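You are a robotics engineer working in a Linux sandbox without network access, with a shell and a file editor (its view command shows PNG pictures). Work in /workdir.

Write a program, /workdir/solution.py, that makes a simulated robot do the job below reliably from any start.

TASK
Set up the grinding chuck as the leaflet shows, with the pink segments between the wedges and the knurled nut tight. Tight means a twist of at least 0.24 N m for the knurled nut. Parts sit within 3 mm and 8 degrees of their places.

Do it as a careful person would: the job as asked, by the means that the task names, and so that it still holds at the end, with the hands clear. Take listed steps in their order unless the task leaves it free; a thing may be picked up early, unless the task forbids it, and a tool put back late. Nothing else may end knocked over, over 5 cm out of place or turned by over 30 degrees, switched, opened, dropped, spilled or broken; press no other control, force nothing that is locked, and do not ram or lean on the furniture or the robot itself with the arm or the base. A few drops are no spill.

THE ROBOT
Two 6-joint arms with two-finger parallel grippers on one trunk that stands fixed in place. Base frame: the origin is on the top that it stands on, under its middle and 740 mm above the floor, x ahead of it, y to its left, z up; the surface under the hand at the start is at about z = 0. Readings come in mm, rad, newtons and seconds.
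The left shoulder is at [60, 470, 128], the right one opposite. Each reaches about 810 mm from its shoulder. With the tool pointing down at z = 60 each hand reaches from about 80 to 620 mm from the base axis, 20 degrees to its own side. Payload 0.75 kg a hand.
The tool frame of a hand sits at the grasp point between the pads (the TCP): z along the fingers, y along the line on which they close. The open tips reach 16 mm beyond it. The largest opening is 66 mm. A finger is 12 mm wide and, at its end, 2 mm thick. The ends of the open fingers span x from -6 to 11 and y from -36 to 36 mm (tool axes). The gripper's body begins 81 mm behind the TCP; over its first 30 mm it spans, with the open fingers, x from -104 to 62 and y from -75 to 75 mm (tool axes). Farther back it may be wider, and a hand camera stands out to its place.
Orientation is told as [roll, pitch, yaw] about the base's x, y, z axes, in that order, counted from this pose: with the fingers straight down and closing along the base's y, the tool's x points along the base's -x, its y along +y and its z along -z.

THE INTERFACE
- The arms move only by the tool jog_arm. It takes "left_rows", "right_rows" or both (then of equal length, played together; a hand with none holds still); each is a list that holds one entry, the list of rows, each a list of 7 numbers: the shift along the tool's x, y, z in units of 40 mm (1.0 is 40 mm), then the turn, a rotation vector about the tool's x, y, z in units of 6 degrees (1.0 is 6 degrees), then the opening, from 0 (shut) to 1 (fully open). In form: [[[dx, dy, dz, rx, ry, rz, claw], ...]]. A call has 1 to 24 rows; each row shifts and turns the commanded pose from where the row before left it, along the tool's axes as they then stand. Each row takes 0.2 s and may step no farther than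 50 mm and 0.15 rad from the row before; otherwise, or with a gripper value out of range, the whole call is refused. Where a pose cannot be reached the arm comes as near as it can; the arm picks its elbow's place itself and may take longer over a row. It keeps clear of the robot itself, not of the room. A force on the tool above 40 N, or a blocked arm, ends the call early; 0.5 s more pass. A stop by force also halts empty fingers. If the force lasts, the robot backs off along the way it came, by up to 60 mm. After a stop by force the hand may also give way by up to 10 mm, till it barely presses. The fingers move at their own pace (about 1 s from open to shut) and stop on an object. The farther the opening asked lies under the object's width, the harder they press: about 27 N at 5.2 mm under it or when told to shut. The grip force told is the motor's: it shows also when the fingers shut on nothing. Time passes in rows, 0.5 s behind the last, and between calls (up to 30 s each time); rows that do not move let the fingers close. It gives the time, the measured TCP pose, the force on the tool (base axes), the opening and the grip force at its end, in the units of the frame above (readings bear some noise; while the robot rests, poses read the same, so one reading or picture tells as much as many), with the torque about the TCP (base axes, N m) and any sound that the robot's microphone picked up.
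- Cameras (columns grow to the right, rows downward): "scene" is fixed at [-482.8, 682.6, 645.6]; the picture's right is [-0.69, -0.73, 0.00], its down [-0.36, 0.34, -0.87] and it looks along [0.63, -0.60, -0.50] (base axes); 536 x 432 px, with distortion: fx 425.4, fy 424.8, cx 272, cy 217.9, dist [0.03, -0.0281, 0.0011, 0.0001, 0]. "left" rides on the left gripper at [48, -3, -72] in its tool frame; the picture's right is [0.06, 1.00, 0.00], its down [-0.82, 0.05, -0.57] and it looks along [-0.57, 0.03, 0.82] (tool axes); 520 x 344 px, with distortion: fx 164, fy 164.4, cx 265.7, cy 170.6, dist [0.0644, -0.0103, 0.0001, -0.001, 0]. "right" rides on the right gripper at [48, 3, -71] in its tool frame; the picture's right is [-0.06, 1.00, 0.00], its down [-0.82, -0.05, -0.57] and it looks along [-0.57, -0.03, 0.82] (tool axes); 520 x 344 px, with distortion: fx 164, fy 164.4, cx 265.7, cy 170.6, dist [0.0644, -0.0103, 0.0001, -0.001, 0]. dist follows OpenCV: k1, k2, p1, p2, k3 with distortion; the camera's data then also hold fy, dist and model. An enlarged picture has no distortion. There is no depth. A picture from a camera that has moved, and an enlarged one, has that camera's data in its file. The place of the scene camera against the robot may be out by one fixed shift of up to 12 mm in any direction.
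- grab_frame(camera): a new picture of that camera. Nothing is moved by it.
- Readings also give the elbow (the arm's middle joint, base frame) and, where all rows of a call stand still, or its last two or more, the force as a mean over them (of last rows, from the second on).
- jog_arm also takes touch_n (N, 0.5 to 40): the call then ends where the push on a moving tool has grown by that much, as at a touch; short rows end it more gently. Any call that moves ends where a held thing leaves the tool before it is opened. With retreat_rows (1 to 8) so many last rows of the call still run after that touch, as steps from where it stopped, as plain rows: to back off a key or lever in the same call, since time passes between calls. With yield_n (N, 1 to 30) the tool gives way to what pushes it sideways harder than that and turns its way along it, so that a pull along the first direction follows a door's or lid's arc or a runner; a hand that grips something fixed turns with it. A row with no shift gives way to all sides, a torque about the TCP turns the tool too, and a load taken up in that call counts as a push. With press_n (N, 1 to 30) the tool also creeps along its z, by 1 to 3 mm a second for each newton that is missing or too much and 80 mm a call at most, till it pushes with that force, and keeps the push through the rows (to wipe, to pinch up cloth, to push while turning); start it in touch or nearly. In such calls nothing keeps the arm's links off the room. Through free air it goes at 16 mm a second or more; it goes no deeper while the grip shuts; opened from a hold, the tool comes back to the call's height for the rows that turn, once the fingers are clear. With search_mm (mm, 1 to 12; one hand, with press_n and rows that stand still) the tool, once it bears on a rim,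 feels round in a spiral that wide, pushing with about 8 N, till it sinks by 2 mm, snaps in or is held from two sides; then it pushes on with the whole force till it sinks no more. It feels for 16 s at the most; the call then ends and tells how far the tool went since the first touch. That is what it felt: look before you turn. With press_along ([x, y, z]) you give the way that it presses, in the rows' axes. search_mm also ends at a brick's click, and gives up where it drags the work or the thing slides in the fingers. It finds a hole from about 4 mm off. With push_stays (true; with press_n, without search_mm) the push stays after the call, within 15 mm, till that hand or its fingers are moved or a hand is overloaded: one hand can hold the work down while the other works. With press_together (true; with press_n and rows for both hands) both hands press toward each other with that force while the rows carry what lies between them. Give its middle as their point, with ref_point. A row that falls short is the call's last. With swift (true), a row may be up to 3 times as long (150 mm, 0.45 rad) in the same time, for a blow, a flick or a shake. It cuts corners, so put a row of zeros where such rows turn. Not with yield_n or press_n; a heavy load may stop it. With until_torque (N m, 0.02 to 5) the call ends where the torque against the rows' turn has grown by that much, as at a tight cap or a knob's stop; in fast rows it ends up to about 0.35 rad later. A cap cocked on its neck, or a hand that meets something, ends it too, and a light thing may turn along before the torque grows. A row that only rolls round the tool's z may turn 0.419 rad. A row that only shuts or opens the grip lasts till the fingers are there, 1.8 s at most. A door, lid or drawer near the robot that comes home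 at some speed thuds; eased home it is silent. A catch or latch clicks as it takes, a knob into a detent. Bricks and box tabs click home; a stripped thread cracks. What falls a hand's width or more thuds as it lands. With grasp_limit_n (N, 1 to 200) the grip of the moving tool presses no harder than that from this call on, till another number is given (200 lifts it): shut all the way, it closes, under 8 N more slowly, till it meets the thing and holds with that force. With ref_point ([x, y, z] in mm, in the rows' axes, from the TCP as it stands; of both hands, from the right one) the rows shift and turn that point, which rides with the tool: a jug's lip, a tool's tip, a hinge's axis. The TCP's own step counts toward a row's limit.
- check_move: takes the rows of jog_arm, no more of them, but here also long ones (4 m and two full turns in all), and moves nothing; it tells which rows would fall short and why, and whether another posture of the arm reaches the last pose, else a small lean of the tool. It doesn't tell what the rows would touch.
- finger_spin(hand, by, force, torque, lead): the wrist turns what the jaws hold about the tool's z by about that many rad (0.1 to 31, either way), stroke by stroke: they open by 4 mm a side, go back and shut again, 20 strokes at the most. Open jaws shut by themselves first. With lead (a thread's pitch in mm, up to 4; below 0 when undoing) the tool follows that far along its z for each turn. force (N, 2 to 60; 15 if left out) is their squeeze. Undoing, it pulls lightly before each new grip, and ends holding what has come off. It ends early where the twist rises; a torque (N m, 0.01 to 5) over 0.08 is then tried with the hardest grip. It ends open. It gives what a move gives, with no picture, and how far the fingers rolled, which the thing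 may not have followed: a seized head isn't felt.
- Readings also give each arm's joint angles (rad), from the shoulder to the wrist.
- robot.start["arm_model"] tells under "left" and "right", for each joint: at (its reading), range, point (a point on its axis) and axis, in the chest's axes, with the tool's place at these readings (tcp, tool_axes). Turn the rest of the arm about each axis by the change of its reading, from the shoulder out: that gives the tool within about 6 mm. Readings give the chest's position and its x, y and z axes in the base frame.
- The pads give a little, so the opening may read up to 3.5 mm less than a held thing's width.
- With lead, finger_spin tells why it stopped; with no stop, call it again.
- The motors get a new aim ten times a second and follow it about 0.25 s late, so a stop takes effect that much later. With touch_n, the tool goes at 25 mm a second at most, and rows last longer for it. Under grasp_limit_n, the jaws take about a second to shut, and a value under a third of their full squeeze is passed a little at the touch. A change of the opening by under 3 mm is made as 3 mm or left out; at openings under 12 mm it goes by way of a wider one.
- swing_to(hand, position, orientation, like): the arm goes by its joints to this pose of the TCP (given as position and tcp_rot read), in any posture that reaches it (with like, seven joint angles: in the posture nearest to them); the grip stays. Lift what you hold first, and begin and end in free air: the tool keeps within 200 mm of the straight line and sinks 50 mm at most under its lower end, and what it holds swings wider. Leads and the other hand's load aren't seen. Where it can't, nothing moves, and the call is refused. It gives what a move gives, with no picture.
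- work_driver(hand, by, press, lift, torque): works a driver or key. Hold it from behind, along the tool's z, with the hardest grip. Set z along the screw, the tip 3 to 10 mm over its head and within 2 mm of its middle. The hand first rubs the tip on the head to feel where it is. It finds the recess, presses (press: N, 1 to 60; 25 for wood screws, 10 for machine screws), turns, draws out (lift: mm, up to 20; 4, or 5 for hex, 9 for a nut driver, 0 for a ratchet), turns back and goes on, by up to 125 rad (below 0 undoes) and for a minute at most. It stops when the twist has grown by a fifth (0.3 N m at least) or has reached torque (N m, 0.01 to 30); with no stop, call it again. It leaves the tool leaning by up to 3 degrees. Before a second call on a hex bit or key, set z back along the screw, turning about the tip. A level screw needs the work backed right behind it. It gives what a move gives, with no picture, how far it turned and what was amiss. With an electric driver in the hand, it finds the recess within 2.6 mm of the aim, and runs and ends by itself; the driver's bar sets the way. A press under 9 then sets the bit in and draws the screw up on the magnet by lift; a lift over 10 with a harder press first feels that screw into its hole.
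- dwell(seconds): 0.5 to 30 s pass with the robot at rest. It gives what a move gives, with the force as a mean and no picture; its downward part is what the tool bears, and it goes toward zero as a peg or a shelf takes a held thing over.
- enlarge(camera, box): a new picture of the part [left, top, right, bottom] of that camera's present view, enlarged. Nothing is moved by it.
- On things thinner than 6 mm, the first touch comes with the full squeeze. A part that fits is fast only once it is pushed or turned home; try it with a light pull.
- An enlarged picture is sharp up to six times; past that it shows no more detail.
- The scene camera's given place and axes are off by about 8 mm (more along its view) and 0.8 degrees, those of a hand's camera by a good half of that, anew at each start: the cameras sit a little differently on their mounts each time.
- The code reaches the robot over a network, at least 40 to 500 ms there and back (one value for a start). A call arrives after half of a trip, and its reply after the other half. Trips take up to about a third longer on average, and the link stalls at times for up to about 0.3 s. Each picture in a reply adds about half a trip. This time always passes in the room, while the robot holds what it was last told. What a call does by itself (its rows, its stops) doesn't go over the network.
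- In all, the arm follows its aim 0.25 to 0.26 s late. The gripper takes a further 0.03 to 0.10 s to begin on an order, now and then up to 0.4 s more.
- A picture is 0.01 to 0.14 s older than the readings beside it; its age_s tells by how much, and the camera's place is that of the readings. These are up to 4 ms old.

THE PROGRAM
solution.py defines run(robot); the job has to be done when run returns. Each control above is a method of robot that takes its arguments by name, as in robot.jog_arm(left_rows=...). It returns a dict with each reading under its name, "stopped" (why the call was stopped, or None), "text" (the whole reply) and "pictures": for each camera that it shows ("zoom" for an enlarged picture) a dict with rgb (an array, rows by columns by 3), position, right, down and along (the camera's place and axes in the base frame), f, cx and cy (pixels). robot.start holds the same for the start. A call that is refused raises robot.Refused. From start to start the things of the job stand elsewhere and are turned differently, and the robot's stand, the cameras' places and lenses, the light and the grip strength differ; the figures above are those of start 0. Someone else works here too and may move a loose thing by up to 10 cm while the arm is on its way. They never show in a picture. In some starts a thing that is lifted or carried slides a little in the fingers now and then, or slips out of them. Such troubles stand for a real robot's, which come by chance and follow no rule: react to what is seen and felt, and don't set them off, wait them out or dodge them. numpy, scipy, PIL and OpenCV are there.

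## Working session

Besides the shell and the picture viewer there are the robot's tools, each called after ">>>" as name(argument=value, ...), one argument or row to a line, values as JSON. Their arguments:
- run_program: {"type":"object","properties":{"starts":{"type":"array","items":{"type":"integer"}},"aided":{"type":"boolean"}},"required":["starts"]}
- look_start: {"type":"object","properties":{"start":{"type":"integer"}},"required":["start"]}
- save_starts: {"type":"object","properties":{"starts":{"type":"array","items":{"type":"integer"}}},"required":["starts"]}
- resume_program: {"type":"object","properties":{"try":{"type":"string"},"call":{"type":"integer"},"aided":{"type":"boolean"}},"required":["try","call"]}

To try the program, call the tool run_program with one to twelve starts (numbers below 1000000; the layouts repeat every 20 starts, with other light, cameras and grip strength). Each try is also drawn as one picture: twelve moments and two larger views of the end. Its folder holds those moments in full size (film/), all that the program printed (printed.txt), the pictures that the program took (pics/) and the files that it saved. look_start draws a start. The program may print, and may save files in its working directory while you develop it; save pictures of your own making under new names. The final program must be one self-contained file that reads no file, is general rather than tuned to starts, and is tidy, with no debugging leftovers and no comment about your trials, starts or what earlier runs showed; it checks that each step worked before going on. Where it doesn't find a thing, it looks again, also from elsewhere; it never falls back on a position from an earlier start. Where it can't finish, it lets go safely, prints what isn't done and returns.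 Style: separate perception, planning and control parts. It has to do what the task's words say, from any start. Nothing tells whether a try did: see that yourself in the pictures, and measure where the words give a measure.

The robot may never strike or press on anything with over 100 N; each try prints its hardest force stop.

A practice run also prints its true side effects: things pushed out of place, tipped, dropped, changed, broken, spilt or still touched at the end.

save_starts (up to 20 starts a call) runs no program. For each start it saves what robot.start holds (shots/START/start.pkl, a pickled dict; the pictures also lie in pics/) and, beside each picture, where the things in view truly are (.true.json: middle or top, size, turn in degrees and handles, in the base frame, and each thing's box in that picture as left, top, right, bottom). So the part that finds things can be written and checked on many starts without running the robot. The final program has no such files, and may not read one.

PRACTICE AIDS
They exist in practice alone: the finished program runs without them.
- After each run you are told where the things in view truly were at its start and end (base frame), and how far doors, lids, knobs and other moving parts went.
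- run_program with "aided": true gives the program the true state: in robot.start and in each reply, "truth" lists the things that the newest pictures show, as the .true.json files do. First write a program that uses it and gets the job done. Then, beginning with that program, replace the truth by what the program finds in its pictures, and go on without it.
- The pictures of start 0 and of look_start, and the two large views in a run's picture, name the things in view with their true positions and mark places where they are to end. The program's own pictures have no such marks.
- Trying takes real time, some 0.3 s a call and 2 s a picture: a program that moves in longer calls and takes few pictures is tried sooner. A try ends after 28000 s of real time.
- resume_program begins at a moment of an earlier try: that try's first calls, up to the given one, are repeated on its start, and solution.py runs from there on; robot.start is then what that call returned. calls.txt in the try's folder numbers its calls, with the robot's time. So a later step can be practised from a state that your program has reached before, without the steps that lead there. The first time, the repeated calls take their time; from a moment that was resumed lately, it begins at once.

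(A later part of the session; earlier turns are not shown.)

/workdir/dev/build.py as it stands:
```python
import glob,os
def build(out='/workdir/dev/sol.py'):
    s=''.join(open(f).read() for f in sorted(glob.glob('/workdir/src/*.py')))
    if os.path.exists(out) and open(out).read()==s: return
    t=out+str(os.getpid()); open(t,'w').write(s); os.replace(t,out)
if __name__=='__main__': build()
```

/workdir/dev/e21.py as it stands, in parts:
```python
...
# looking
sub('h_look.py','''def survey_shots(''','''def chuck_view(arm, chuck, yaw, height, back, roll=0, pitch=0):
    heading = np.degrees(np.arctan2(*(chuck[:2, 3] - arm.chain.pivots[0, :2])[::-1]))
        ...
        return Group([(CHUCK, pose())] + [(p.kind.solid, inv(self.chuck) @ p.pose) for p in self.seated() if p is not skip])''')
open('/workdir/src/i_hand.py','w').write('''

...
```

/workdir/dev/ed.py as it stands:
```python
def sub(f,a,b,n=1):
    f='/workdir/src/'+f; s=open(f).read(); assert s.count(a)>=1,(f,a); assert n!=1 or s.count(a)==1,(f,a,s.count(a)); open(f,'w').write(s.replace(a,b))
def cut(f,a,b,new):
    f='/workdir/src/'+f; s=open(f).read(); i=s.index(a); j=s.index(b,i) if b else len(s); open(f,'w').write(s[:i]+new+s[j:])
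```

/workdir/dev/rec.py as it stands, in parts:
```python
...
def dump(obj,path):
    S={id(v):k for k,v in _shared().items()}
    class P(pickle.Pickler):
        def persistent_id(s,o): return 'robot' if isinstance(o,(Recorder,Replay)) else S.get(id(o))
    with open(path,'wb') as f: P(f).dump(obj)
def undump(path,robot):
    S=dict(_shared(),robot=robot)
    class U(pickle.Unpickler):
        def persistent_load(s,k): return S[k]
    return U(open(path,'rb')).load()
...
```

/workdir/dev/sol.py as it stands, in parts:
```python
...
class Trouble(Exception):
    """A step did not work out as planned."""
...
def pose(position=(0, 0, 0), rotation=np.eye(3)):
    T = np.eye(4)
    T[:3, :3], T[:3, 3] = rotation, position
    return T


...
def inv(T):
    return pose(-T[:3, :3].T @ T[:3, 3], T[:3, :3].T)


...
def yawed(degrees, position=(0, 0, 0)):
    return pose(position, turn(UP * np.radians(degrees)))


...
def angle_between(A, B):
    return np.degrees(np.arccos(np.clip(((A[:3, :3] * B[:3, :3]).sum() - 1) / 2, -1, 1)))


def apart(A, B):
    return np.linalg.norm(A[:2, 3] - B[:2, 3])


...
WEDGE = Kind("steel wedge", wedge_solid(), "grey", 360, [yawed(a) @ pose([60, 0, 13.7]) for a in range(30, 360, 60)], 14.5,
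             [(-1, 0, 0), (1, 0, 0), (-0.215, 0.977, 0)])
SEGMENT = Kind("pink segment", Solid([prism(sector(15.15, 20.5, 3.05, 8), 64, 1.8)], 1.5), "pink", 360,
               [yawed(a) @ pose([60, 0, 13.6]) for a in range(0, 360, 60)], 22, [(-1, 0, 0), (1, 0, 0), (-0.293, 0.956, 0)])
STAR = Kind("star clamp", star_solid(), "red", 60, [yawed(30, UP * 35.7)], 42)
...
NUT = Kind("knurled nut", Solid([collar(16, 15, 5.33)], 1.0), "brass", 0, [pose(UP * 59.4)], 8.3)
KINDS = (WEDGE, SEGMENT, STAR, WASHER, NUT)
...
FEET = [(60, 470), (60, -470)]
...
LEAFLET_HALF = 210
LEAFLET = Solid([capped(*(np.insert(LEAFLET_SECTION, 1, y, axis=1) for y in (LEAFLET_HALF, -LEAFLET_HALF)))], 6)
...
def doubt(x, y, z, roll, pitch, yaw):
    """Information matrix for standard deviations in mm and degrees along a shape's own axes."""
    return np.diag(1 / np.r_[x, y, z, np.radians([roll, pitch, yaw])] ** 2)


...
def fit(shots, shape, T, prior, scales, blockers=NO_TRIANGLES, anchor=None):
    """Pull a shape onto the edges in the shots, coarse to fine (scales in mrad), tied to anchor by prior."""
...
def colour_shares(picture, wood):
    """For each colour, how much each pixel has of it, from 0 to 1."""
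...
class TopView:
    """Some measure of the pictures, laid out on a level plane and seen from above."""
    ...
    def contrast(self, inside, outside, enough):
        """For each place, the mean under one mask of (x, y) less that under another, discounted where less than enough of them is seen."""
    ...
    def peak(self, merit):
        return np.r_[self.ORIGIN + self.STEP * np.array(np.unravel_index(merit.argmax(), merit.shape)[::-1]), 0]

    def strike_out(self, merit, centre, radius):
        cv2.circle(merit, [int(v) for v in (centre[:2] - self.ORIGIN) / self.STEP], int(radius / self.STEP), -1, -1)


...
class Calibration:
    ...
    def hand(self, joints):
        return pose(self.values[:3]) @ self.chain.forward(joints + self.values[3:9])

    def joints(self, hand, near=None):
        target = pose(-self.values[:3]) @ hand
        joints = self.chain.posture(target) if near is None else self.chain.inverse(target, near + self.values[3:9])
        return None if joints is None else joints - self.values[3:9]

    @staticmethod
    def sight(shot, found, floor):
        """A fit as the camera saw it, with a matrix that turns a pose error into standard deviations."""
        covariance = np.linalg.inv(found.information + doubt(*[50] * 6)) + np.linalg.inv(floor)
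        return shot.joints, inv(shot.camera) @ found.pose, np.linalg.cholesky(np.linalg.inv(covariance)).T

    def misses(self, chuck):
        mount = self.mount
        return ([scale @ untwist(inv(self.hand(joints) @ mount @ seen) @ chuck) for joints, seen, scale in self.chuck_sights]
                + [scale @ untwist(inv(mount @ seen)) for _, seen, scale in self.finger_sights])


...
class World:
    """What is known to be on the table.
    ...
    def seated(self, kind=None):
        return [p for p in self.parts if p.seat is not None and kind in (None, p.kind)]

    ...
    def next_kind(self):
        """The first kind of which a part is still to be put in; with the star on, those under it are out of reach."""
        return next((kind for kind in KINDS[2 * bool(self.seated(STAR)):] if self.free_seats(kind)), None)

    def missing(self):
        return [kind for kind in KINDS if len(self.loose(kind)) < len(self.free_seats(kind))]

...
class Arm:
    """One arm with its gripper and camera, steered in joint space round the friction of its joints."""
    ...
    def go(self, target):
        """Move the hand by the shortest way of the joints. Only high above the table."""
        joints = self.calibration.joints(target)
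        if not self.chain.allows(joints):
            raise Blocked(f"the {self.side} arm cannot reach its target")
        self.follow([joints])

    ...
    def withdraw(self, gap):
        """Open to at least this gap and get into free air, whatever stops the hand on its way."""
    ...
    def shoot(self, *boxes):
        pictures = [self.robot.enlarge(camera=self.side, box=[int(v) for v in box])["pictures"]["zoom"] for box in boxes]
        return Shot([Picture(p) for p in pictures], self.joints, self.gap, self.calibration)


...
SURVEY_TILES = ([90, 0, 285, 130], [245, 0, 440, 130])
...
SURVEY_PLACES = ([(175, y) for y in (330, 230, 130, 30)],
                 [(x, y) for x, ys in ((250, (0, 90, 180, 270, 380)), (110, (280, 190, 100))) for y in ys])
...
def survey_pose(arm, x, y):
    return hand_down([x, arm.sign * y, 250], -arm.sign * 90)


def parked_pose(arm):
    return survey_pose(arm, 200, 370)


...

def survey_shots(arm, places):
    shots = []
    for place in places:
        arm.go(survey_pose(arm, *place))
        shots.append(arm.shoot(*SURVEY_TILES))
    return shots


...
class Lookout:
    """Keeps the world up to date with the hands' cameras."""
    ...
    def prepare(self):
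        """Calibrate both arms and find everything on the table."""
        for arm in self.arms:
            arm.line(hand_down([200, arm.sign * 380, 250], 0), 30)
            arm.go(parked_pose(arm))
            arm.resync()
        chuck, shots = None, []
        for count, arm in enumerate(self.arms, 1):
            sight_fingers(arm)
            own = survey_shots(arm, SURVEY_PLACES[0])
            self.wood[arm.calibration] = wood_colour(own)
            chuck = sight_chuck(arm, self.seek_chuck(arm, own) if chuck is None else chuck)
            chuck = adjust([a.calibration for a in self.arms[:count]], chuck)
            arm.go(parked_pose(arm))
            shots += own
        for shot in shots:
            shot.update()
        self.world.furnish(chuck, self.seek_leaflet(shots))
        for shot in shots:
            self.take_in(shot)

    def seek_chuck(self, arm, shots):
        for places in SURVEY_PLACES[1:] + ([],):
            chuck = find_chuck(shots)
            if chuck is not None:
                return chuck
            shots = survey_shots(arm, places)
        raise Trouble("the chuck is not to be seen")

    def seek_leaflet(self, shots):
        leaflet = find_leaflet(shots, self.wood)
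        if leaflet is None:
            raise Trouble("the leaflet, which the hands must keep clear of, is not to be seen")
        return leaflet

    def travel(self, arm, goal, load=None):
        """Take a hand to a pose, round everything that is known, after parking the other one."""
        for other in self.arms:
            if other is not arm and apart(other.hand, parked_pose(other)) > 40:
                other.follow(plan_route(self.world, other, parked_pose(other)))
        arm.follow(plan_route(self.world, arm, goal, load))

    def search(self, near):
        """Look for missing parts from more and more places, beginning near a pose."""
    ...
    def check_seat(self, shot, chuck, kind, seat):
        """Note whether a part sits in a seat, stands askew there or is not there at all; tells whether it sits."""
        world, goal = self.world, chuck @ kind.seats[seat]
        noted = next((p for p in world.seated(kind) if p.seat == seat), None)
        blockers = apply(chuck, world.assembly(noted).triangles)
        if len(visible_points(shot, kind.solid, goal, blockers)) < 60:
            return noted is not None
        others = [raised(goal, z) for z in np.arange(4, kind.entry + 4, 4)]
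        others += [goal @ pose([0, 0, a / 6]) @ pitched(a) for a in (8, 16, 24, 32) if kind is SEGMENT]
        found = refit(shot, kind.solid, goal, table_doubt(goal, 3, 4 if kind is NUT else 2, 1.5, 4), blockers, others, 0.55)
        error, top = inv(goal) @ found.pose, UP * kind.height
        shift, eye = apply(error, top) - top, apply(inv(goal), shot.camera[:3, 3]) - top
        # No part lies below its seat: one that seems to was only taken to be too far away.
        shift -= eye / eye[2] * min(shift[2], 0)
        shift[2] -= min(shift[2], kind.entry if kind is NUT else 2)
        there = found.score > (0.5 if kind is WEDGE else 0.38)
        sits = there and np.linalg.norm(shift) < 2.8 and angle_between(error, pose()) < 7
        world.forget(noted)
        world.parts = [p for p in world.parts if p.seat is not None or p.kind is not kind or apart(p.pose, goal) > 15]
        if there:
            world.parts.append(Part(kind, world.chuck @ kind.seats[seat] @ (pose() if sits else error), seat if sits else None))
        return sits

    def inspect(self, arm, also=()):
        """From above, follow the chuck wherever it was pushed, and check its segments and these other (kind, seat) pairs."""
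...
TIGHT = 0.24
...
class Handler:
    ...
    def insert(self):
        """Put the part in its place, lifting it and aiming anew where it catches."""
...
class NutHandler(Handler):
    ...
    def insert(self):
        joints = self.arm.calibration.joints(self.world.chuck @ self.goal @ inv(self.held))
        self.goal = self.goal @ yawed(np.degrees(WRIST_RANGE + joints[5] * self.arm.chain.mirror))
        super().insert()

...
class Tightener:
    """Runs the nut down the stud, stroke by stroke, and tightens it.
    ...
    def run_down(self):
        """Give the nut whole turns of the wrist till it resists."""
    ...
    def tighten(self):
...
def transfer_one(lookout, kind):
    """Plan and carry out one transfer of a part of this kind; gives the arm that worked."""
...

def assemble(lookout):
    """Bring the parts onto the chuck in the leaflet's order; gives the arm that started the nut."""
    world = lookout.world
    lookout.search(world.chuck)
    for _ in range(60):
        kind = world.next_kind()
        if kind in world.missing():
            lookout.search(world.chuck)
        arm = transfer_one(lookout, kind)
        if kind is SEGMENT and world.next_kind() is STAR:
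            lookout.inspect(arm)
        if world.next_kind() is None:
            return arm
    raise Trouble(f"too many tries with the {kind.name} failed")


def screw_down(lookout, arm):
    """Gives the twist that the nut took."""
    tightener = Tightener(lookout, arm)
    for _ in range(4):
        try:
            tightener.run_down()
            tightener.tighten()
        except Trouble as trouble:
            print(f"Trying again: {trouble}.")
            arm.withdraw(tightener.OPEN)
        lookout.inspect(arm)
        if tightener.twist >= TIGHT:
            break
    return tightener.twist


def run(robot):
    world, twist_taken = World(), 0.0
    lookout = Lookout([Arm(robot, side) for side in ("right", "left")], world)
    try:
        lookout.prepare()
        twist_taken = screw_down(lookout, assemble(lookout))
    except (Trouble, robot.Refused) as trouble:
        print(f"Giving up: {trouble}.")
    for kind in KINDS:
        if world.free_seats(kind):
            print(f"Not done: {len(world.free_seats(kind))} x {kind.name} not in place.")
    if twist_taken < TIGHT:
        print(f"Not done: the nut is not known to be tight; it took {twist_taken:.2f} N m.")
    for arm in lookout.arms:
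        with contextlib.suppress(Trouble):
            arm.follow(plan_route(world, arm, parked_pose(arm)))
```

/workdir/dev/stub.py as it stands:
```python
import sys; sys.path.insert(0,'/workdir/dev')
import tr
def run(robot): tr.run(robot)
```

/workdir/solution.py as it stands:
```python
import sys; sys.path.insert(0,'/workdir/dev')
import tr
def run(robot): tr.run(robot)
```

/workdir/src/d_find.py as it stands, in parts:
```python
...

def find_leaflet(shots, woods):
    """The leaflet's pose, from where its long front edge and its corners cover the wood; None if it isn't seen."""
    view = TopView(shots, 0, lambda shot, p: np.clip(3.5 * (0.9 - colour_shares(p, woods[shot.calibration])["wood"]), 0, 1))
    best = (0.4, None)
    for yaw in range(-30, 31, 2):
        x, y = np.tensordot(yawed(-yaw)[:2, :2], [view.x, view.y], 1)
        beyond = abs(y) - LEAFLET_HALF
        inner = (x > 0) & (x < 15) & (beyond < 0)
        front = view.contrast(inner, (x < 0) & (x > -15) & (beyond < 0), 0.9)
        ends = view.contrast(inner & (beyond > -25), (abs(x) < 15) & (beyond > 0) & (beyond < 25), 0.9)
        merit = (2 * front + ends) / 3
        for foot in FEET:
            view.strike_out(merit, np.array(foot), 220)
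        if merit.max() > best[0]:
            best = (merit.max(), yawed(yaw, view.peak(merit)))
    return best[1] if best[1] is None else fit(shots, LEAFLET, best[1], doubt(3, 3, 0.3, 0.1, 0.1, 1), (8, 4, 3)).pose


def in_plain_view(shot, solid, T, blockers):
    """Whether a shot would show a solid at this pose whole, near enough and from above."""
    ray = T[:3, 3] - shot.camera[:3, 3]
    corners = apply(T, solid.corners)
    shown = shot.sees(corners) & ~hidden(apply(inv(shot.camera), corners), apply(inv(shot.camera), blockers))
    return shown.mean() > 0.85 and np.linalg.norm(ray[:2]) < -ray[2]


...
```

View /workdir/v/a.png

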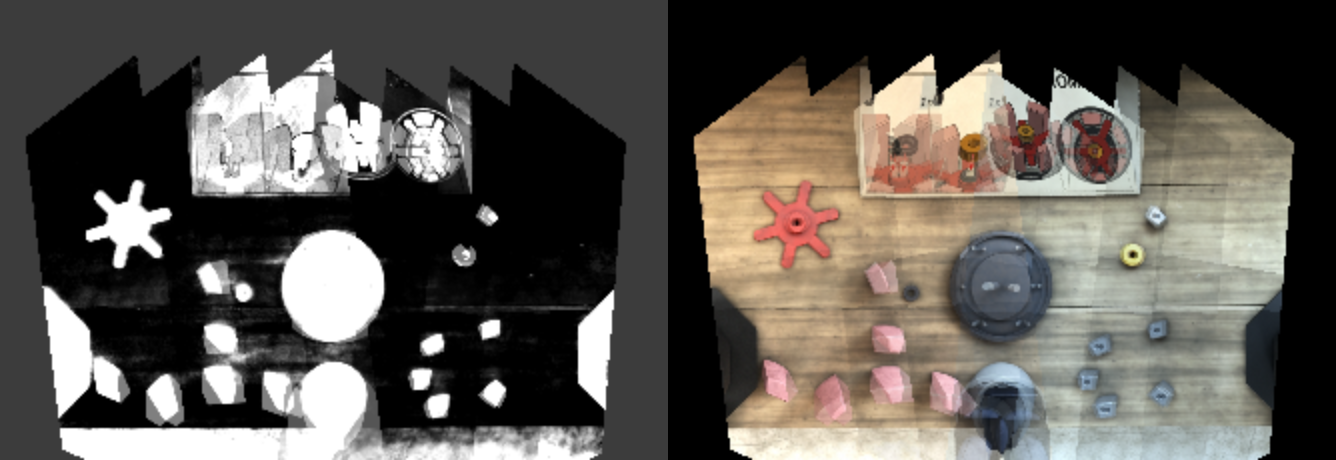

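```bash
cd /workdir/dev; python3 tq.py 038_start212 038_start216 038_start218 038_start219 038_start214 038_start210 | cut -c1-130 | grep -v " dq "; python3 - <<'EOF'
import pickle,numpy as np
for s in (210,212,214,215,216,217,218,219):
    log,_=pickle.load(open(f'/workdir/runs/038_start{s}/log.pkl','rb')); o=[]
    for n,k,r in log:
        if n=='jog_arm' and 'until_torque' in k:
            nut=[t for t in r.get('truth') or [] if 'nut' in t['name']]
            o.append(f"{nut[0]['yaw']:.0f}:{r['right_moment'][2]*100:.0f}" if nut else '-')
    print(s,*o[-6:])
EOF
```

```text
038_start212
  call 684 N 33.5 nut yaw -61.0 -> -75.0 gap 31.1 -> 31.1
   M    -1   5   0   2  28  40  34  34  46
   yaw   0   0   0   0  -2  -5  -9 -12 -14
   off 0.3 0.5 0.5 0.5 0.0 0.1 0.1 0.1 0.4
038_start216
  call 750 N 32.7 nut yaw 35.0 -> 30.0 gap 31.2 -> 31.0
   M     0  -1   0  -2  17  29  31  36  46
   yaw   0   0   0   0   0  -1  -1  -3  -5
   off 0.1 0.1 0.8 0.2 0.0 0.0 0.1 0.1 0.1
038_start218
  call 657 N 33.1 nut yaw 41.0 -> 32.0 gap 30.8 -> 30.8
   M     1   4   3   1  27  43  45
   yaw   0   0   0   0  -2  -5  -9
   off 0.9 0.8 1.3 0.5 0.0 0.1 0.1
038_start219
  call 699 N 32.6 nut yaw -30.0 -> -39.0 gap 31.0 -> 31.0
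   M     0  -2   5   1  41  44  41
   yaw   0   0   0   0  -2  -5  -9
   off 0.8 0.6 0.8 0.5 0.0 0.0 0.6
038_start214
  call 706 N 24.2 nut yaw 53.0 -> 36.0 gap 31.1 -> 30.4
   M     6   4   6   7  34  34  34  37  37  31  27  25  30  29  35  33  34  38  39  26  30  35  24
   yaw   0   0   0   0  -2  -6  -9 -11 -12 -12 -13 -13 -13 -14 -14 -14 -15 -16 -16 -16 -17 -17 -17
   off 0.9 1.0 1.0 0.9 0.0 0.0 0.0 0.1 0.1 0.1 0.1 0.1 0.1 0.1 0.3 0.5 0.3 0.7 1.5 2.4 3.5 4.0 5.2
038_start210
  call 717 N 28.1 nut yaw 33.0 -> 19.0 gap 31.0 -> 30.8
   M     8  10  12   3  23  23  33  33  23  18  26  31  35  32  19  24  41
   yaw   0   0   0   0  -2  -5  -7  -9 -10 -10 -11 -11 -11 -13 -14 -14 -14
   off 1.3 1.2 0.5 0.6 0.0 0.1 0.1 0.2 0.3 0.4 0.5 0.6 1.3 1.7 2.7 3.5 4.1
  call 740 N 28.9 nut yaw 19.0 -> 13.0 gap 31.2 -> 30.8
   M     4   5   7   6  30  29  21  26  28  42  33  28  28  32  39  34  24  32
   yaw   0   0   0   0  -1  -1  -1  -2  -2  -2  -3  -3  -3  -4  -4  -5  -6  -6
   off 0.4 0.4 0.3 0.2 0.0 0.1 0.1 0.1 0.1 0.1 0.2 0.2 0.5 0.9 1.9 2.5 3.4 4.0
  call 763 N 28.7 nut yaw 13.0 -> 10.0 gap 31.0 -> 30.4
   M     7   7   6   4  30  36  41  18  33  34   9
   yaw   0   0   0   0   0  -1  -1  -2  -2  -2  -3
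   off 0.4 0.4 0.4 0.3 0.0 0.5 1.1 2.0 2.9 3.6 4.6
  call 781 N 29.1 nut yaw 10.0 -> 8.0 gap 31.0 -> 30.8
   M     5   9   6   6  27  34  36  37  34  32  32
   yaw   0   0   0   0   0   0   0  -1  -1  -2  -2
   off 0.4 0.3 0.2 0.3 0.0 0.4 1.3 2.2 3.0 3.9 4.6
210 120:9 102:6 84:6 66:5 48:16 33:22
212 26:11 8:5 -9:8 -28:6 -45:9 -61:26
214 140:10 122:5 104:6 86:10 68:9 53:23
215 124:7 107:4 88:12 70:9 52:12 41:24
216 125:8 107:9 89:5 70:9 53:17 35:28
217 126:7 108:2 90:1 72:13 54:20 43:22
218 131:6 112:8 94:9 76:6 59:16 41:31
219 58:3 41:7 22:5 4:6 -14:14 -30:28
```

```bash
cd /workdir/dev; python3 - <<'EOF'
import glob,re,numpy as np,collections
R=collections.defaultdict(list)
for d in sorted(glob.glob('/workdir/runs/0[23]*_*/trace.txt')):
    if int(d.split('/')[-2][:3])<24: continue
    for l in open(d):
        m=re.match(r'\d+\s+seat (\w+) \d (True|False) ([\d.]+) (\d+) \[(.*)\]',l)
        if m: R[m[1],m[2]].append((float(m[3]),int(m[4]),*map(float,m[5].split())))
for k,v in sorted(R.items()):
    v=np.array(v); print(k,len(v),'score',np.percentile(v[:,0],[0,5,50,100]).round(2),'dz',np.percentile(v[:,4],[0,1,5,50,95,100]).round(1))
EOF
cat > lf2.py <<'EOF'
from st import *
import glob,os
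out=[]
for f in sorted(glob.glob('/workdir/runs/*/survey.pkl'))[int(sys.argv[1])::2]:
    d=os.path.dirname(f)
    try:
        L,shots=rec.undump(f,None); shots=shots[:8]; log,_=pickle.load(open(d+'/log.pkl','rb'))
        T=[t for n,k,r in log[:78] if not isinstance(r,str) for t in r.get('truth') or [] if t['name']=='leaflet'][0]
        C=[t for n,k,r in log[:78] if not isinstance(r,str) for t in r.get('truth') or [] if t['name']=='chuck body'][0]
    except Exception as e: print(d,type(e)); continue
    true=pose([*(L.world.chuck[:2,3]-C['centre'][:2]),0])@yawed(T['yaw']+90,[*T['centre'][:2],0])@pose([-96.5,0,0])
    rec.dump((L.wood,shots,L.world.chuck,true),'/workdir/dev/leaf/'+os.path.basename(d)+'.pkl')
EOF
mkdir -p leaf; (OMP_NUM_THREADS=1 timeout 550 python3 lf2.py 0 & OMP_NUM_THREADS=1 timeout 550 python3 lf2.py 1; wait); ls leaf | wc -l
```

```text
('clamp', 'True') 33 score [0.49 0.51 0.63 0.73] dz [-0.2 -0.1  0.2  0.7  1.4  1.6]
('nut', 'True') 30 score [0.43 0.77 0.85 0.89] dz [-9.  -4.4  6.8  7.4  8.1  8.4]
('segment', 'False') 8 score [0.22 0.23 0.32 0.63] dz [-6.4 -6.1 -4.8 -0.8  2.   2.7]
('segment', 'True') 623 score [0.44 0.58 0.69 0.93] dz [-1.3 -0.8 -0.6  0.3  1.7  3.6]
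('washer', 'False') 1 score [0.33 0.33 0.33 0.33] dz [1.1 1.1 1.1 1.1 1.1 1.1]
('washer', 'True') 31 score [0.7  0.7  0.76 0.84] dz [-0.2 -0.1  0.   0.7  1.4  1.4]
('wedge', 'False') 17 score [0.19 0.2  0.25 0.28] dz [-4.4 -4.1 -3.  -0.9  0.9  1. ]
('wedge', 'True') 221 score [0.31 0.78 0.85 0.92] dz [-0.4 -0.3 -0.1  0.4  1.   1.6]
64
```

```bash
cd /workdir/dev; cat > lf3.py <<'EOF'
from st import *
import glob,os
def off_wood(p,wood):
    chroma = cv2.GaussianBlur(p.tones[..., 1:], (0, 0), 1.0)
    near = np.linalg.norm(chroma - wood, axis=2) < 0.12
    return np.linalg.norm(chroma - (np.median(chroma[near], 0) if near.mean() > 0.05 else wood),axis=2)
def cands(view):
    out=[]
    for yaw in range(-30, 31, 2):
        x, y = np.tensordot(yawed(-yaw)[:2, :2], [view.x, view.y], 1)
        beyond = abs(y) - LEAFLET_HALF
        inner = (x > 0) & (x < 15) & (beyond < 0)
        front = view.contrast(inner, (x < 0) & (x > -15) & (beyond < 0), 0.9)
        ends = view.contrast(inner & (beyond > -25), (abs(x) < 15) & (beyond > 0) & (beyond < 25), 0.9)
        merit = (2 * front + ends) / 3
        for foot in FEET: view.strike_out(merit, np.array(foot), 220)
        for _ in range(3):
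            c=view.peak(merit); out.append((merit.max(), yawed(yaw, c))); view.strike_out(merit,c,25)
    return sorted(out,key=lambda o:-o[0])
for f in sorted(glob.glob('leaf/*.pkl'))[int(sys.argv[1])::2]:
    woods,shots,chuck,true=rec.undump(f,None); row=[]
    ok=lambda T:abs((inv(true)@T)[0,3])<9 and abs((inv(true)@T)[1,3])<20 and angle_between(T,true)<3.5
    for m in (lambda s,p:np.clip(3.5*(0.9-colour_shares(p,woods[s.calibration])["wood"]),0,1), lambda s,p:np.clip((off_wood(p,woods[s.calibration])-0.04)/0.1,0,1)):
        C=cands(TopView(shots,0,m)); good=[c for c in C if ok(c[1])][:1]; bad=[c for c in C if not ok(c[1]) and (apart(c[1],true)>60 or angle_between(c[1],true)>8)][:3]
        sc=lambda c:fit(shots,LEAFLET,c[1],doubt(3,3,.3,.1,.1,1),(8,4,3))
        G=[sc(c) for c in good]; B=max(map(sc,bad),key=lambda b:b.score)
        row+=[good[0][0] if good else 0,bad[0][0],G[0].score if G else 0,B.score,G[0].support if G else 0,apart(G[0].pose,true) if G else 99]
    print(os.path.basename(f)[:-4],*np.round(row,2),flush=True)
EOF
(OMP_NUM_THREADS=1 timeout 570 python3 lf3.py 0 > /tmp/l0.txt & OMP_NUM_THREADS=1 timeout 570 python3 lf3.py 1 > /tmp/l1.txt; wait); cat /tmp/l0.txt /tmp/l1.txt > /tmp/l.txt; python3 - <<'EOF'
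import numpy as np
np.set_printoptions(precision=2,suppress=True,linewidth=200)
L=[l.split() for l in open('/tmp/l.txt')]; A=np.array([l[1:] for l in L],float); print(len(A))
for p in(0,5,50,95,100): print(p,np.percentile(A,p,axis=0))
for c in(0,6): 
    print('merit margin',np.sort(A[:,c]-A[:,c+1])[:5],'fit margin',np.sort(A[:,c+2]-A[:,c+3])[:5])
for i in np.argsort(A[:,0]-A[:,1])[:3]: print(L[i])
for i in np.argsort(A[:,6]-A[:,7])[:3]: print(L[i])
EOF
```

```text
64
0 [  0.36   0.41   0.5    0.18 201.96   0.5    0.3    0.39   0.32   0.17 201.96   0.5 ]
5 [  0.83   0.41   0.56   0.2  222.65   1.22   0.79   0.41   0.59   0.21 222.98   1.07]
50 [  0.9    0.51   0.76   0.29 257.85   1.83   0.89   0.49   0.76   0.3  255.85   1.79]
95 [  0.99   0.75   0.86   0.47 293.83   3.85   0.95   0.74   0.86   0.48 293.83   3.36]
100 [  0.99   0.78   0.88   0.53 314.02   7.38   0.97   0.77   0.88   0.52 314.02  10.49]
merit margin [-0.1   0.14  0.19  0.21  0.21] fit margin [0.11 0.17 0.24 0.26 0.27]
merit margin [-0.13  0.15  0.16  0.16  0.17] fit margin [0.08 0.12 0.21 0.24 0.24]
['038_start211', '0.36', '0.46', '0.65', '0.26', '244.84', '7.38', '0.3', '0.43', '0.32', '0.24', '255.83', '10.49']
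['026_start1', '0.9', '0.76', '0.74', '0.41', '273.37', '2.66', '0.84', '0.68', '0.74', '0.4', '273.37', '2.64']
['024_start61', '0.97', '0.78', '0.76', '0.4', '262.0', '3.05', '0.93', '0.77', '0.76', '0.4', '262.0', '3.05']
['038_start211', '0.36', '0.46', '0.65', '0.26', '244.84', '7.38', '0.3', '0.43', '0.32', '0.24', '255.83', '10.49']
['017_start61', '0.97', '0.76', '0.79', '0.42', '263.0', '2.95', '0.9', '0.75', '0.79', '0.42', '263.0', '2.95']
['026_start1', '0.9', '0.76', '0.74', '0.41', '273.37', '2.66', '0.84', '0.68', '0.74', '0.4', '273.37', '2.64']
```

```bash
cd /workdir/dev; cat > lf4.py <<'EOF'
from st import *
import glob,os
def edges(shot,p):
    blur=1.2*p.f[0]/shot.camera[2,3]
    t=cv2.GaussianBlur(p.tones,(0,0),blur)
    g=np.sqrt(sum((d*d).sum(2) for d in np.gradient(t,axis=(0,1))))*blur*2.5
    return g*g/(g*g+0.12**2)
def cands(view):
    out=[]
    for yaw in range(-30, 31, 1):
        x, y = np.tensordot(yawed(-yaw)[:2, :2], [view.x, view.y], 1)
        beyond = abs(y) - LEAFLET_HALF
        front = view.contrast((abs(x)<3)&(beyond<0), (x < -6) & (x > -21) & (beyond < 0), 0.9)
        ends = view.contrast((abs(x)<3)&(beyond<0)&(beyond>-30), (abs(x) < 3) & (beyond > 6) & (beyond < 36), 0.9)
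        merit = (2 * front + ends) / 3
        for foot in FEET: view.strike_out(merit, np.array(foot), 220)
        for _ in range(3):
            c=view.peak(merit); out.append((merit.max(), yawed(yaw, c))); view.strike_out(merit,c,25)
    return sorted(out,key=lambda o:-o[0])
for f in sorted(glob.glob('leaf/*.pkl'))[int(sys.argv[1])::2]:
    woods,shots,chuck,true=rec.undump(f,None); row=[]; t=time.time()
    ok=lambda T:abs((inv(true)@T)[0,3])<9 and abs((inv(true)@T)[1,3])<20 and angle_between(T,true)<3.5
    V=TopView(shots,0,edges); C=cands(V); good=[c for c in C if ok(c[1])][:1]; bad=[c for c in C if not ok(c[1]) and (apart(c[1],true)>60 or angle_between(c[1],true)>8 or abs((inv(true)@c[1])[0,3])>15)][:3]
    sc=lambda c:fit(shots,LEAFLET,c[1],doubt(3,3,.3,.1,.1,1),(8,4,3))
    G=[sc(c) for c in good]; B=max(map(sc,bad),key=lambda b:b.score)
    row+=[good[0][0] if good else 0,bad[0][0],G[0].score if G else 0,B.score,time.time()-t,apart(G[0].pose,true) if G else 99]
    print(os.path.basename(f)[:-4],*np.round(row,2),flush=True)
EOF
(OMP_NUM_THREADS=1 timeout 570 python3 lf4.py 0 > /tmp/l0.txt & OMP_NUM_THREADS=1 timeout 570 python3 lf4.py 1 > /tmp/l1.txt; wait); cat /tmp/l0.txt /tmp/l1.txt > /tmp/l.txt; cat > /tmp/ls.py <<'EOF'
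import numpy as np
np.set_printoptions(precision=2,suppress=True,linewidth=200)
L=[l.split() for l in open('/tmp/l.txt')]; A=np.array([l[1:] for l in L],float); print(len(A))
for p in(0,5,50,95,100): print(p,np.percentile(A,p,axis=0))
c=0; print('merit margin',np.sort(A[:,c]-A[:,c+1])[:5],'fit margin',np.sort(A[:,c+2]-A[:,c+3])[:5])
for i in np.argsort(A[:,0]-A[:,1])[:4]: print(L[i])
print([l for l in L if '211' in l[0]])
EOF
python3 /tmp/ls.py
```

```text
64
0 [0.56 0.33 0.35 0.19 1.98 0.5 ]
5 [0.58 0.39 0.59 0.35 2.02 1.05]
50 [0.64 0.49 0.76 0.57 2.18 1.71]
95 [0.75 0.59 0.86 0.8  2.31 3.02]
100 [0.79 0.67 0.88 0.87 2.38 9.77]
merit margin [-0.07  0.    0.01  0.01  0.04] fit margin [-0.27 -0.21 -0.15 -0.15 -0.14]
['023_start150', '0.6', '0.67', '0.65', '0.8', '2.04', '1.79']
['027_start30', '0.59', '0.59', '0.59', '0.65', '2.18', '2.03']
['038_start210', '0.63', '0.62', '0.62', '0.66', '2.27', '2.22']
['024_start150', '0.63', '0.62', '0.64', '0.78', '2.06', '1.71']
[['038_start211', '0.75', '0.37', '0.7', '0.35', '2.31', '1.66']]
```

```bash
cd /workdir/dev; cat > /tmp/e4.py <<'EOF'
import sys; sys.path.insert(0,'/workdir/dev')
from ed import *
cut('d_find.py','def find_leaflet(','def in_plain_view(','''def edginess(shot, picture):
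    """How clearly each pixel lies on an edge, from 0 to 1."""
    blur = 1.2 * picture.f[0] / shot.camera[2, 3]
    slopes = np.gradient(cv2.GaussianBlur(picture.tones, (0, 0), blur), axis=(0, 1))
    step = sum((slope * slope).sum(2) for slope in slopes) * (2.5 * blur) ** 2
    return step / (step + 0.12 ** 2)


def leaflet_guesses(shots, woods):
    """Where a straight edge as long as the leaflet's front has bare wood before it and none behind it; best first."""
    paper = TopView(shots, 0, lambda shot, p: np.clip(3.5 * (0.9 - colour_shares(p, woods[shot.calibration])["wood"]), 0, 1))
    edges, guesses = TopView(shots, 0, edginess), []
    for yaw in range(-30, 31):
        x, y = np.tensordot(yawed(-yaw)[:2, :2], [paper.x, paper.y], 1)
        along, ends, beyond = (np.abs(np.abs(y) - middle) < half for middle, half in
                               ((0, LEAFLET_HALF), (LEAFLET_HALF - 15, 15), (LEAFLET_HALF + 20, 15)))
        merit = sum(2 * view.contrast(band & along, before & along, 0.9) + view.contrast(band & ends, band & beyond, 0.9)
                    for view, band, before in ((paper, abs(x - 8) < 8, abs(x + 8) < 8), (edges, abs(x) < 3, abs(x + 13) < 8))) / 6
        for foot in FEET:
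            paper.strike_out(merit, np.array(foot), 220)
        guesses.append((merit.max(), yawed(yaw, paper.peak(merit))))
    return sorted(guesses, key=lambda guess: -guess[0])


def find_leaflet(shots, woods):
    """The leaflet's pose; None if it isn't seen."""
    fits = [(merit, fit(shots, LEAFLET, T, doubt(3, 3, 0.3, 0.1, 0.1, 1), (8, 4, 3))) for merit, T in leaflet_guesses(shots, woods)[:6]]
    merit, found = max(fits, key=lambda entry: entry[0] + 0.3 * entry[1].score)
    return found.pose if merit + found.score > 0.85 else None


''')
EOF
python3 /tmp/e4.py; python3 build.py; cat > lf5.py <<'EOF'
from st import *
import glob,os
for f in sorted(glob.glob('leaf/*.pkl'))[int(sys.argv[1])::2]:
    woods,shots,chuck,true=rec.undump(f,None); row=[]; t=time.time()
    ok=lambda T:abs((inv(true)@T)[0,3])<9 and abs((inv(true)@T)[1,3])<20 and angle_between(T,true)<3.5
    C=leaflet_guesses(shots,woods); good=[c for c in C if ok(c[1])][:1]; bad=[c for c in C if not ok(c[1]) and (apart(c[1],true)>60 or angle_between(c[1],true)>8 or abs((inv(true)@c[1])[0,3])>15)][:3]
    sc=lambda c:fit(shots,LEAFLET,c[1],doubt(3,3,.3,.1,.1,1),(8,4,3))
    G=[sc(c) for c in good]; B=max(map(sc,bad),key=lambda b:b.score)
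    sol.leaflet_guesses,old=(lambda *a:C),sol.leaflet_guesses; F=find_leaflet(shots,woods); sol.leaflet_guesses=old
    row+=[good[0][0] if good else 0,bad[0][0],G[0].score if G else 0,B.score,time.time()-t,apart(F,true) if F is not None else 99]
    print(os.path.basename(f)[:-4],*np.round(row,2),flush=True)
EOF
(OMP_NUM_THREADS=1 timeout 570 python3 lf5.py 0 > /tmp/l0.txt & OMP_NUM_THREADS=1 timeout 570 python3 lf5.py 1 > /tmp/l1.txt; wait); cat /tmp/l0.txt /tmp/l1.txt > /tmp/l.txt; python3 /tmp/ls.py
```

```text
64
0 [0.52 0.34 0.59 0.2  4.31 0.5 ]
5 [0.7  0.35 0.63 0.25 4.45 1.06]
50 [0.77 0.38 0.76 0.3  4.75 1.69]
95 [0.81 0.44 0.86 0.35 5.12 2.66]
100 [0.86 0.51 0.88 0.36 5.27 3.09]
merit margin [0.17 0.28 0.28 0.29 0.31] fit margin [0.26 0.3  0.31 0.32 0.33]
['038_start211', '0.52', '0.35', '0.7', '0.2', '4.76', '1.65']
['017_start61', '0.78', '0.5', '0.79', '0.27', '4.84', '2.89']
['020_start61', '0.79', '0.51', '0.74', '0.27', '4.72', '3.09']
['024_start61', '0.78', '0.49', '0.76', '0.29', '4.82', '3.04']
[['038_start211', '0.52', '0.35', '0.7', '0.2', '4.76', '1.65']]
```

```bash
cd /workdir/dev; cat > /tmp/e5.py <<'EOF'
import sys; sys.path.insert(0,'/workdir/dev')
from ed import *
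sub('d_find.py','found.score > 0.85 else','found.score > 0.9 else')
cut('h_look.py','    def seek_chuck(','    def travel(','''    @staticmethod
    def seek(name, find, shots, arms):
        """Find the chuck or the leaflet in these shots, or else in new ones from other places."""
        found = find(shots)
        if found is None:
            found = find([shot for arm in arms for shot in survey_shots(arm, SURVEY_PLACES[1], park=True)])
        if found is None:
            raise Trouble(f"the {name} is not to be seen")
        return found

''')
sub('h_look.py','''def survey_shots(arm, places):
    shots = []
    for place in places:
        arm.go(survey_pose(arm, *place))
        shots.append(arm.shoot(*SURVEY_TILES))
    return shots
''','''def survey_shots(arm, places, park=False):
    shots = []
    for place in places:
        arm.go(survey_pose(arm, *place))
        shots.append(arm.shoot(*SURVEY_TILES))
    if park:
        arm.go(parked_pose(arm))
    return shots
''')
sub('h_look.py','self.seek_chuck(arm, own) if','self.seek("chuck", find_chuck, own, [arm]) if')
sub('h_look.py','self.seek_leaflet(shots))','self.seek("leaflet", lambda views: find_leaflet(views, self.wood), shots, self.arms))')
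sub('h_look.py','''        # No part lies below its seat: one that seems to was only taken to be too far away.
        shift -= eye / eye[2] * min(shift[2], 0)
        shift[2] -= min(shift[2], kind.entry if kind is NUT else 2)
        there = found.score > (0.5 if kind is WEDGE else 0.38)
''','''        # No part lies below its seat: a little below, it was taken to be too far away; far below, it is something else.
        there = found.score > (0.38 if kind in (SEGMENT, STAR) else 0.5) and shift[2] > -4
        shift -= eye / eye[2] * min(shift[2], 0)
        shift[2] -= min(shift[2], kind.entry if kind is NUT else 2)
''')
cut('i_hand.py','def assemble(lookout):','    for kind in KINDS:\n        if world.free_seats','''def assemble(lookout):
    """Bring the parts onto the chuck in the leaflet's order; gives the arm that started the nut."""
    world = lookout.world
    lookout.search(world.chuck)
    for _ in range(60):
        kind = world.next_kind()
        if kind is None:
            return max(lookout.arms, key=lambda arm: apart(arm.hand, parked_pose(arm)))
        if kind in world.missing():
            lookout.search(world.chuck)
        arm = transfer_one(lookout, kind)
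        if kind is SEGMENT and world.next_kind() is STAR:
            lookout.inspect(arm)
    raise Trouble(f"too many tries with the {kind.name} failed")


def screw_down(lookout, arm):
    """Gives the twist that the nut took."""
    tightener = Tightener(lookout, arm)
    for _ in range(4):
        try:
            tightener.run_down()
            tightener.tighten()
        except Trouble as trouble:
            print(f"Trying again: {trouble}.")
            arm.withdraw(tightener.OPEN)
        lookout.inspect(arm, [(NUT, 0)] * (tightener.twist == 0))
        if not lookout.world.seated(NUT):
            raise Trouble("the nut is not on its stud")
        if tightener.twist >= TIGHT:
            break
    return tightener.twist


def set_up_chuck(lookout):
    """Do the job; where it comes to a halt, go on from a fresh look at the table. Gives the twist that the nut took."""
    for tries_left in (2, 1, 0):
        try:
            return screw_down(lookout, assemble(lookout))
        except Trouble as trouble:
            if not tries_left:
                raise
            print(f"Looking round anew: {trouble}.")
        lookout.world.parts = lookout.world.seated()
        for arm in lookout.arms:
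            arm.withdraw(arm.gap)


def run(robot):
    world, twist_taken = World(), 0.0
    lookout = Lookout([Arm(robot, side) for side in ("right", "left")], world)
    try:
        lookout.prepare()
        twist_taken = set_up_chuck(lookout)
    except (Trouble, robot.Refused) as trouble:
        print(f"Giving up: {trouble}.")
''')
sub('i_hand.py','''; gives the arm that started the nut."""''','''; gives the arm that is out at work."""''')
EOF
python3 /tmp/e5.py; python3 build.py; sed -n '/^def set_up_chuck/,$p' sol.py; grep -n "SURVEY_PLACES" sol.py
```

```text
def set_up_chuck(lookout):
    """Do the job; where it comes to a halt, go on from a fresh look at the table. Gives the twist that the nut took."""
    for tries_left in (2, 1, 0):
        try:
            return screw_down(lookout, assemble(lookout))
        except Trouble as trouble:
            if not tries_left:
                raise
            print(f"Looking round anew: {trouble}.")
        lookout.world.parts = lookout.world.seated()
        for arm in lookout.arms:
            arm.withdraw(arm.gap)


def run(robot):
    world, twist_taken = World(), 0.0
    lookout = Lookout([Arm(robot, side) for side in ("right", "left")], world)
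    try:
        lookout.prepare()
        twist_taken = set_up_chuck(lookout)
    except (Trouble, robot.Refused) as trouble:
        print(f"Giving up: {trouble}.")
    for kind in KINDS:
        if world.free_seats(kind):
            print(f"Not done: {len(world.free_seats(kind))} x {kind.name} not in place.")
    if twist_taken < TIGHT:
        print(f"Not done: the nut is not known to be tight; it took {twist_taken:.2f} N m.")
    for arm in lookout.arms:
        with contextlib.suppress(Trouble):
            arm.follow(plan_route(world, arm, parked_pose(arm)))
1474:SURVEY_PLACES = ([(175, y) for y in (330, 230, 130, 30)],
1560:            own = survey_shots(arm, SURVEY_PLACES[0])
1577:            found = find([shot for arm in arms for shot in survey_shots(arm, SURVEY_PLACES[1], park=True)])
1591:        for places in SURVEY_PLACES:
```

```bash
cd /workdir; cp dev/stub.py solution.py
```

```text
(no output)
```

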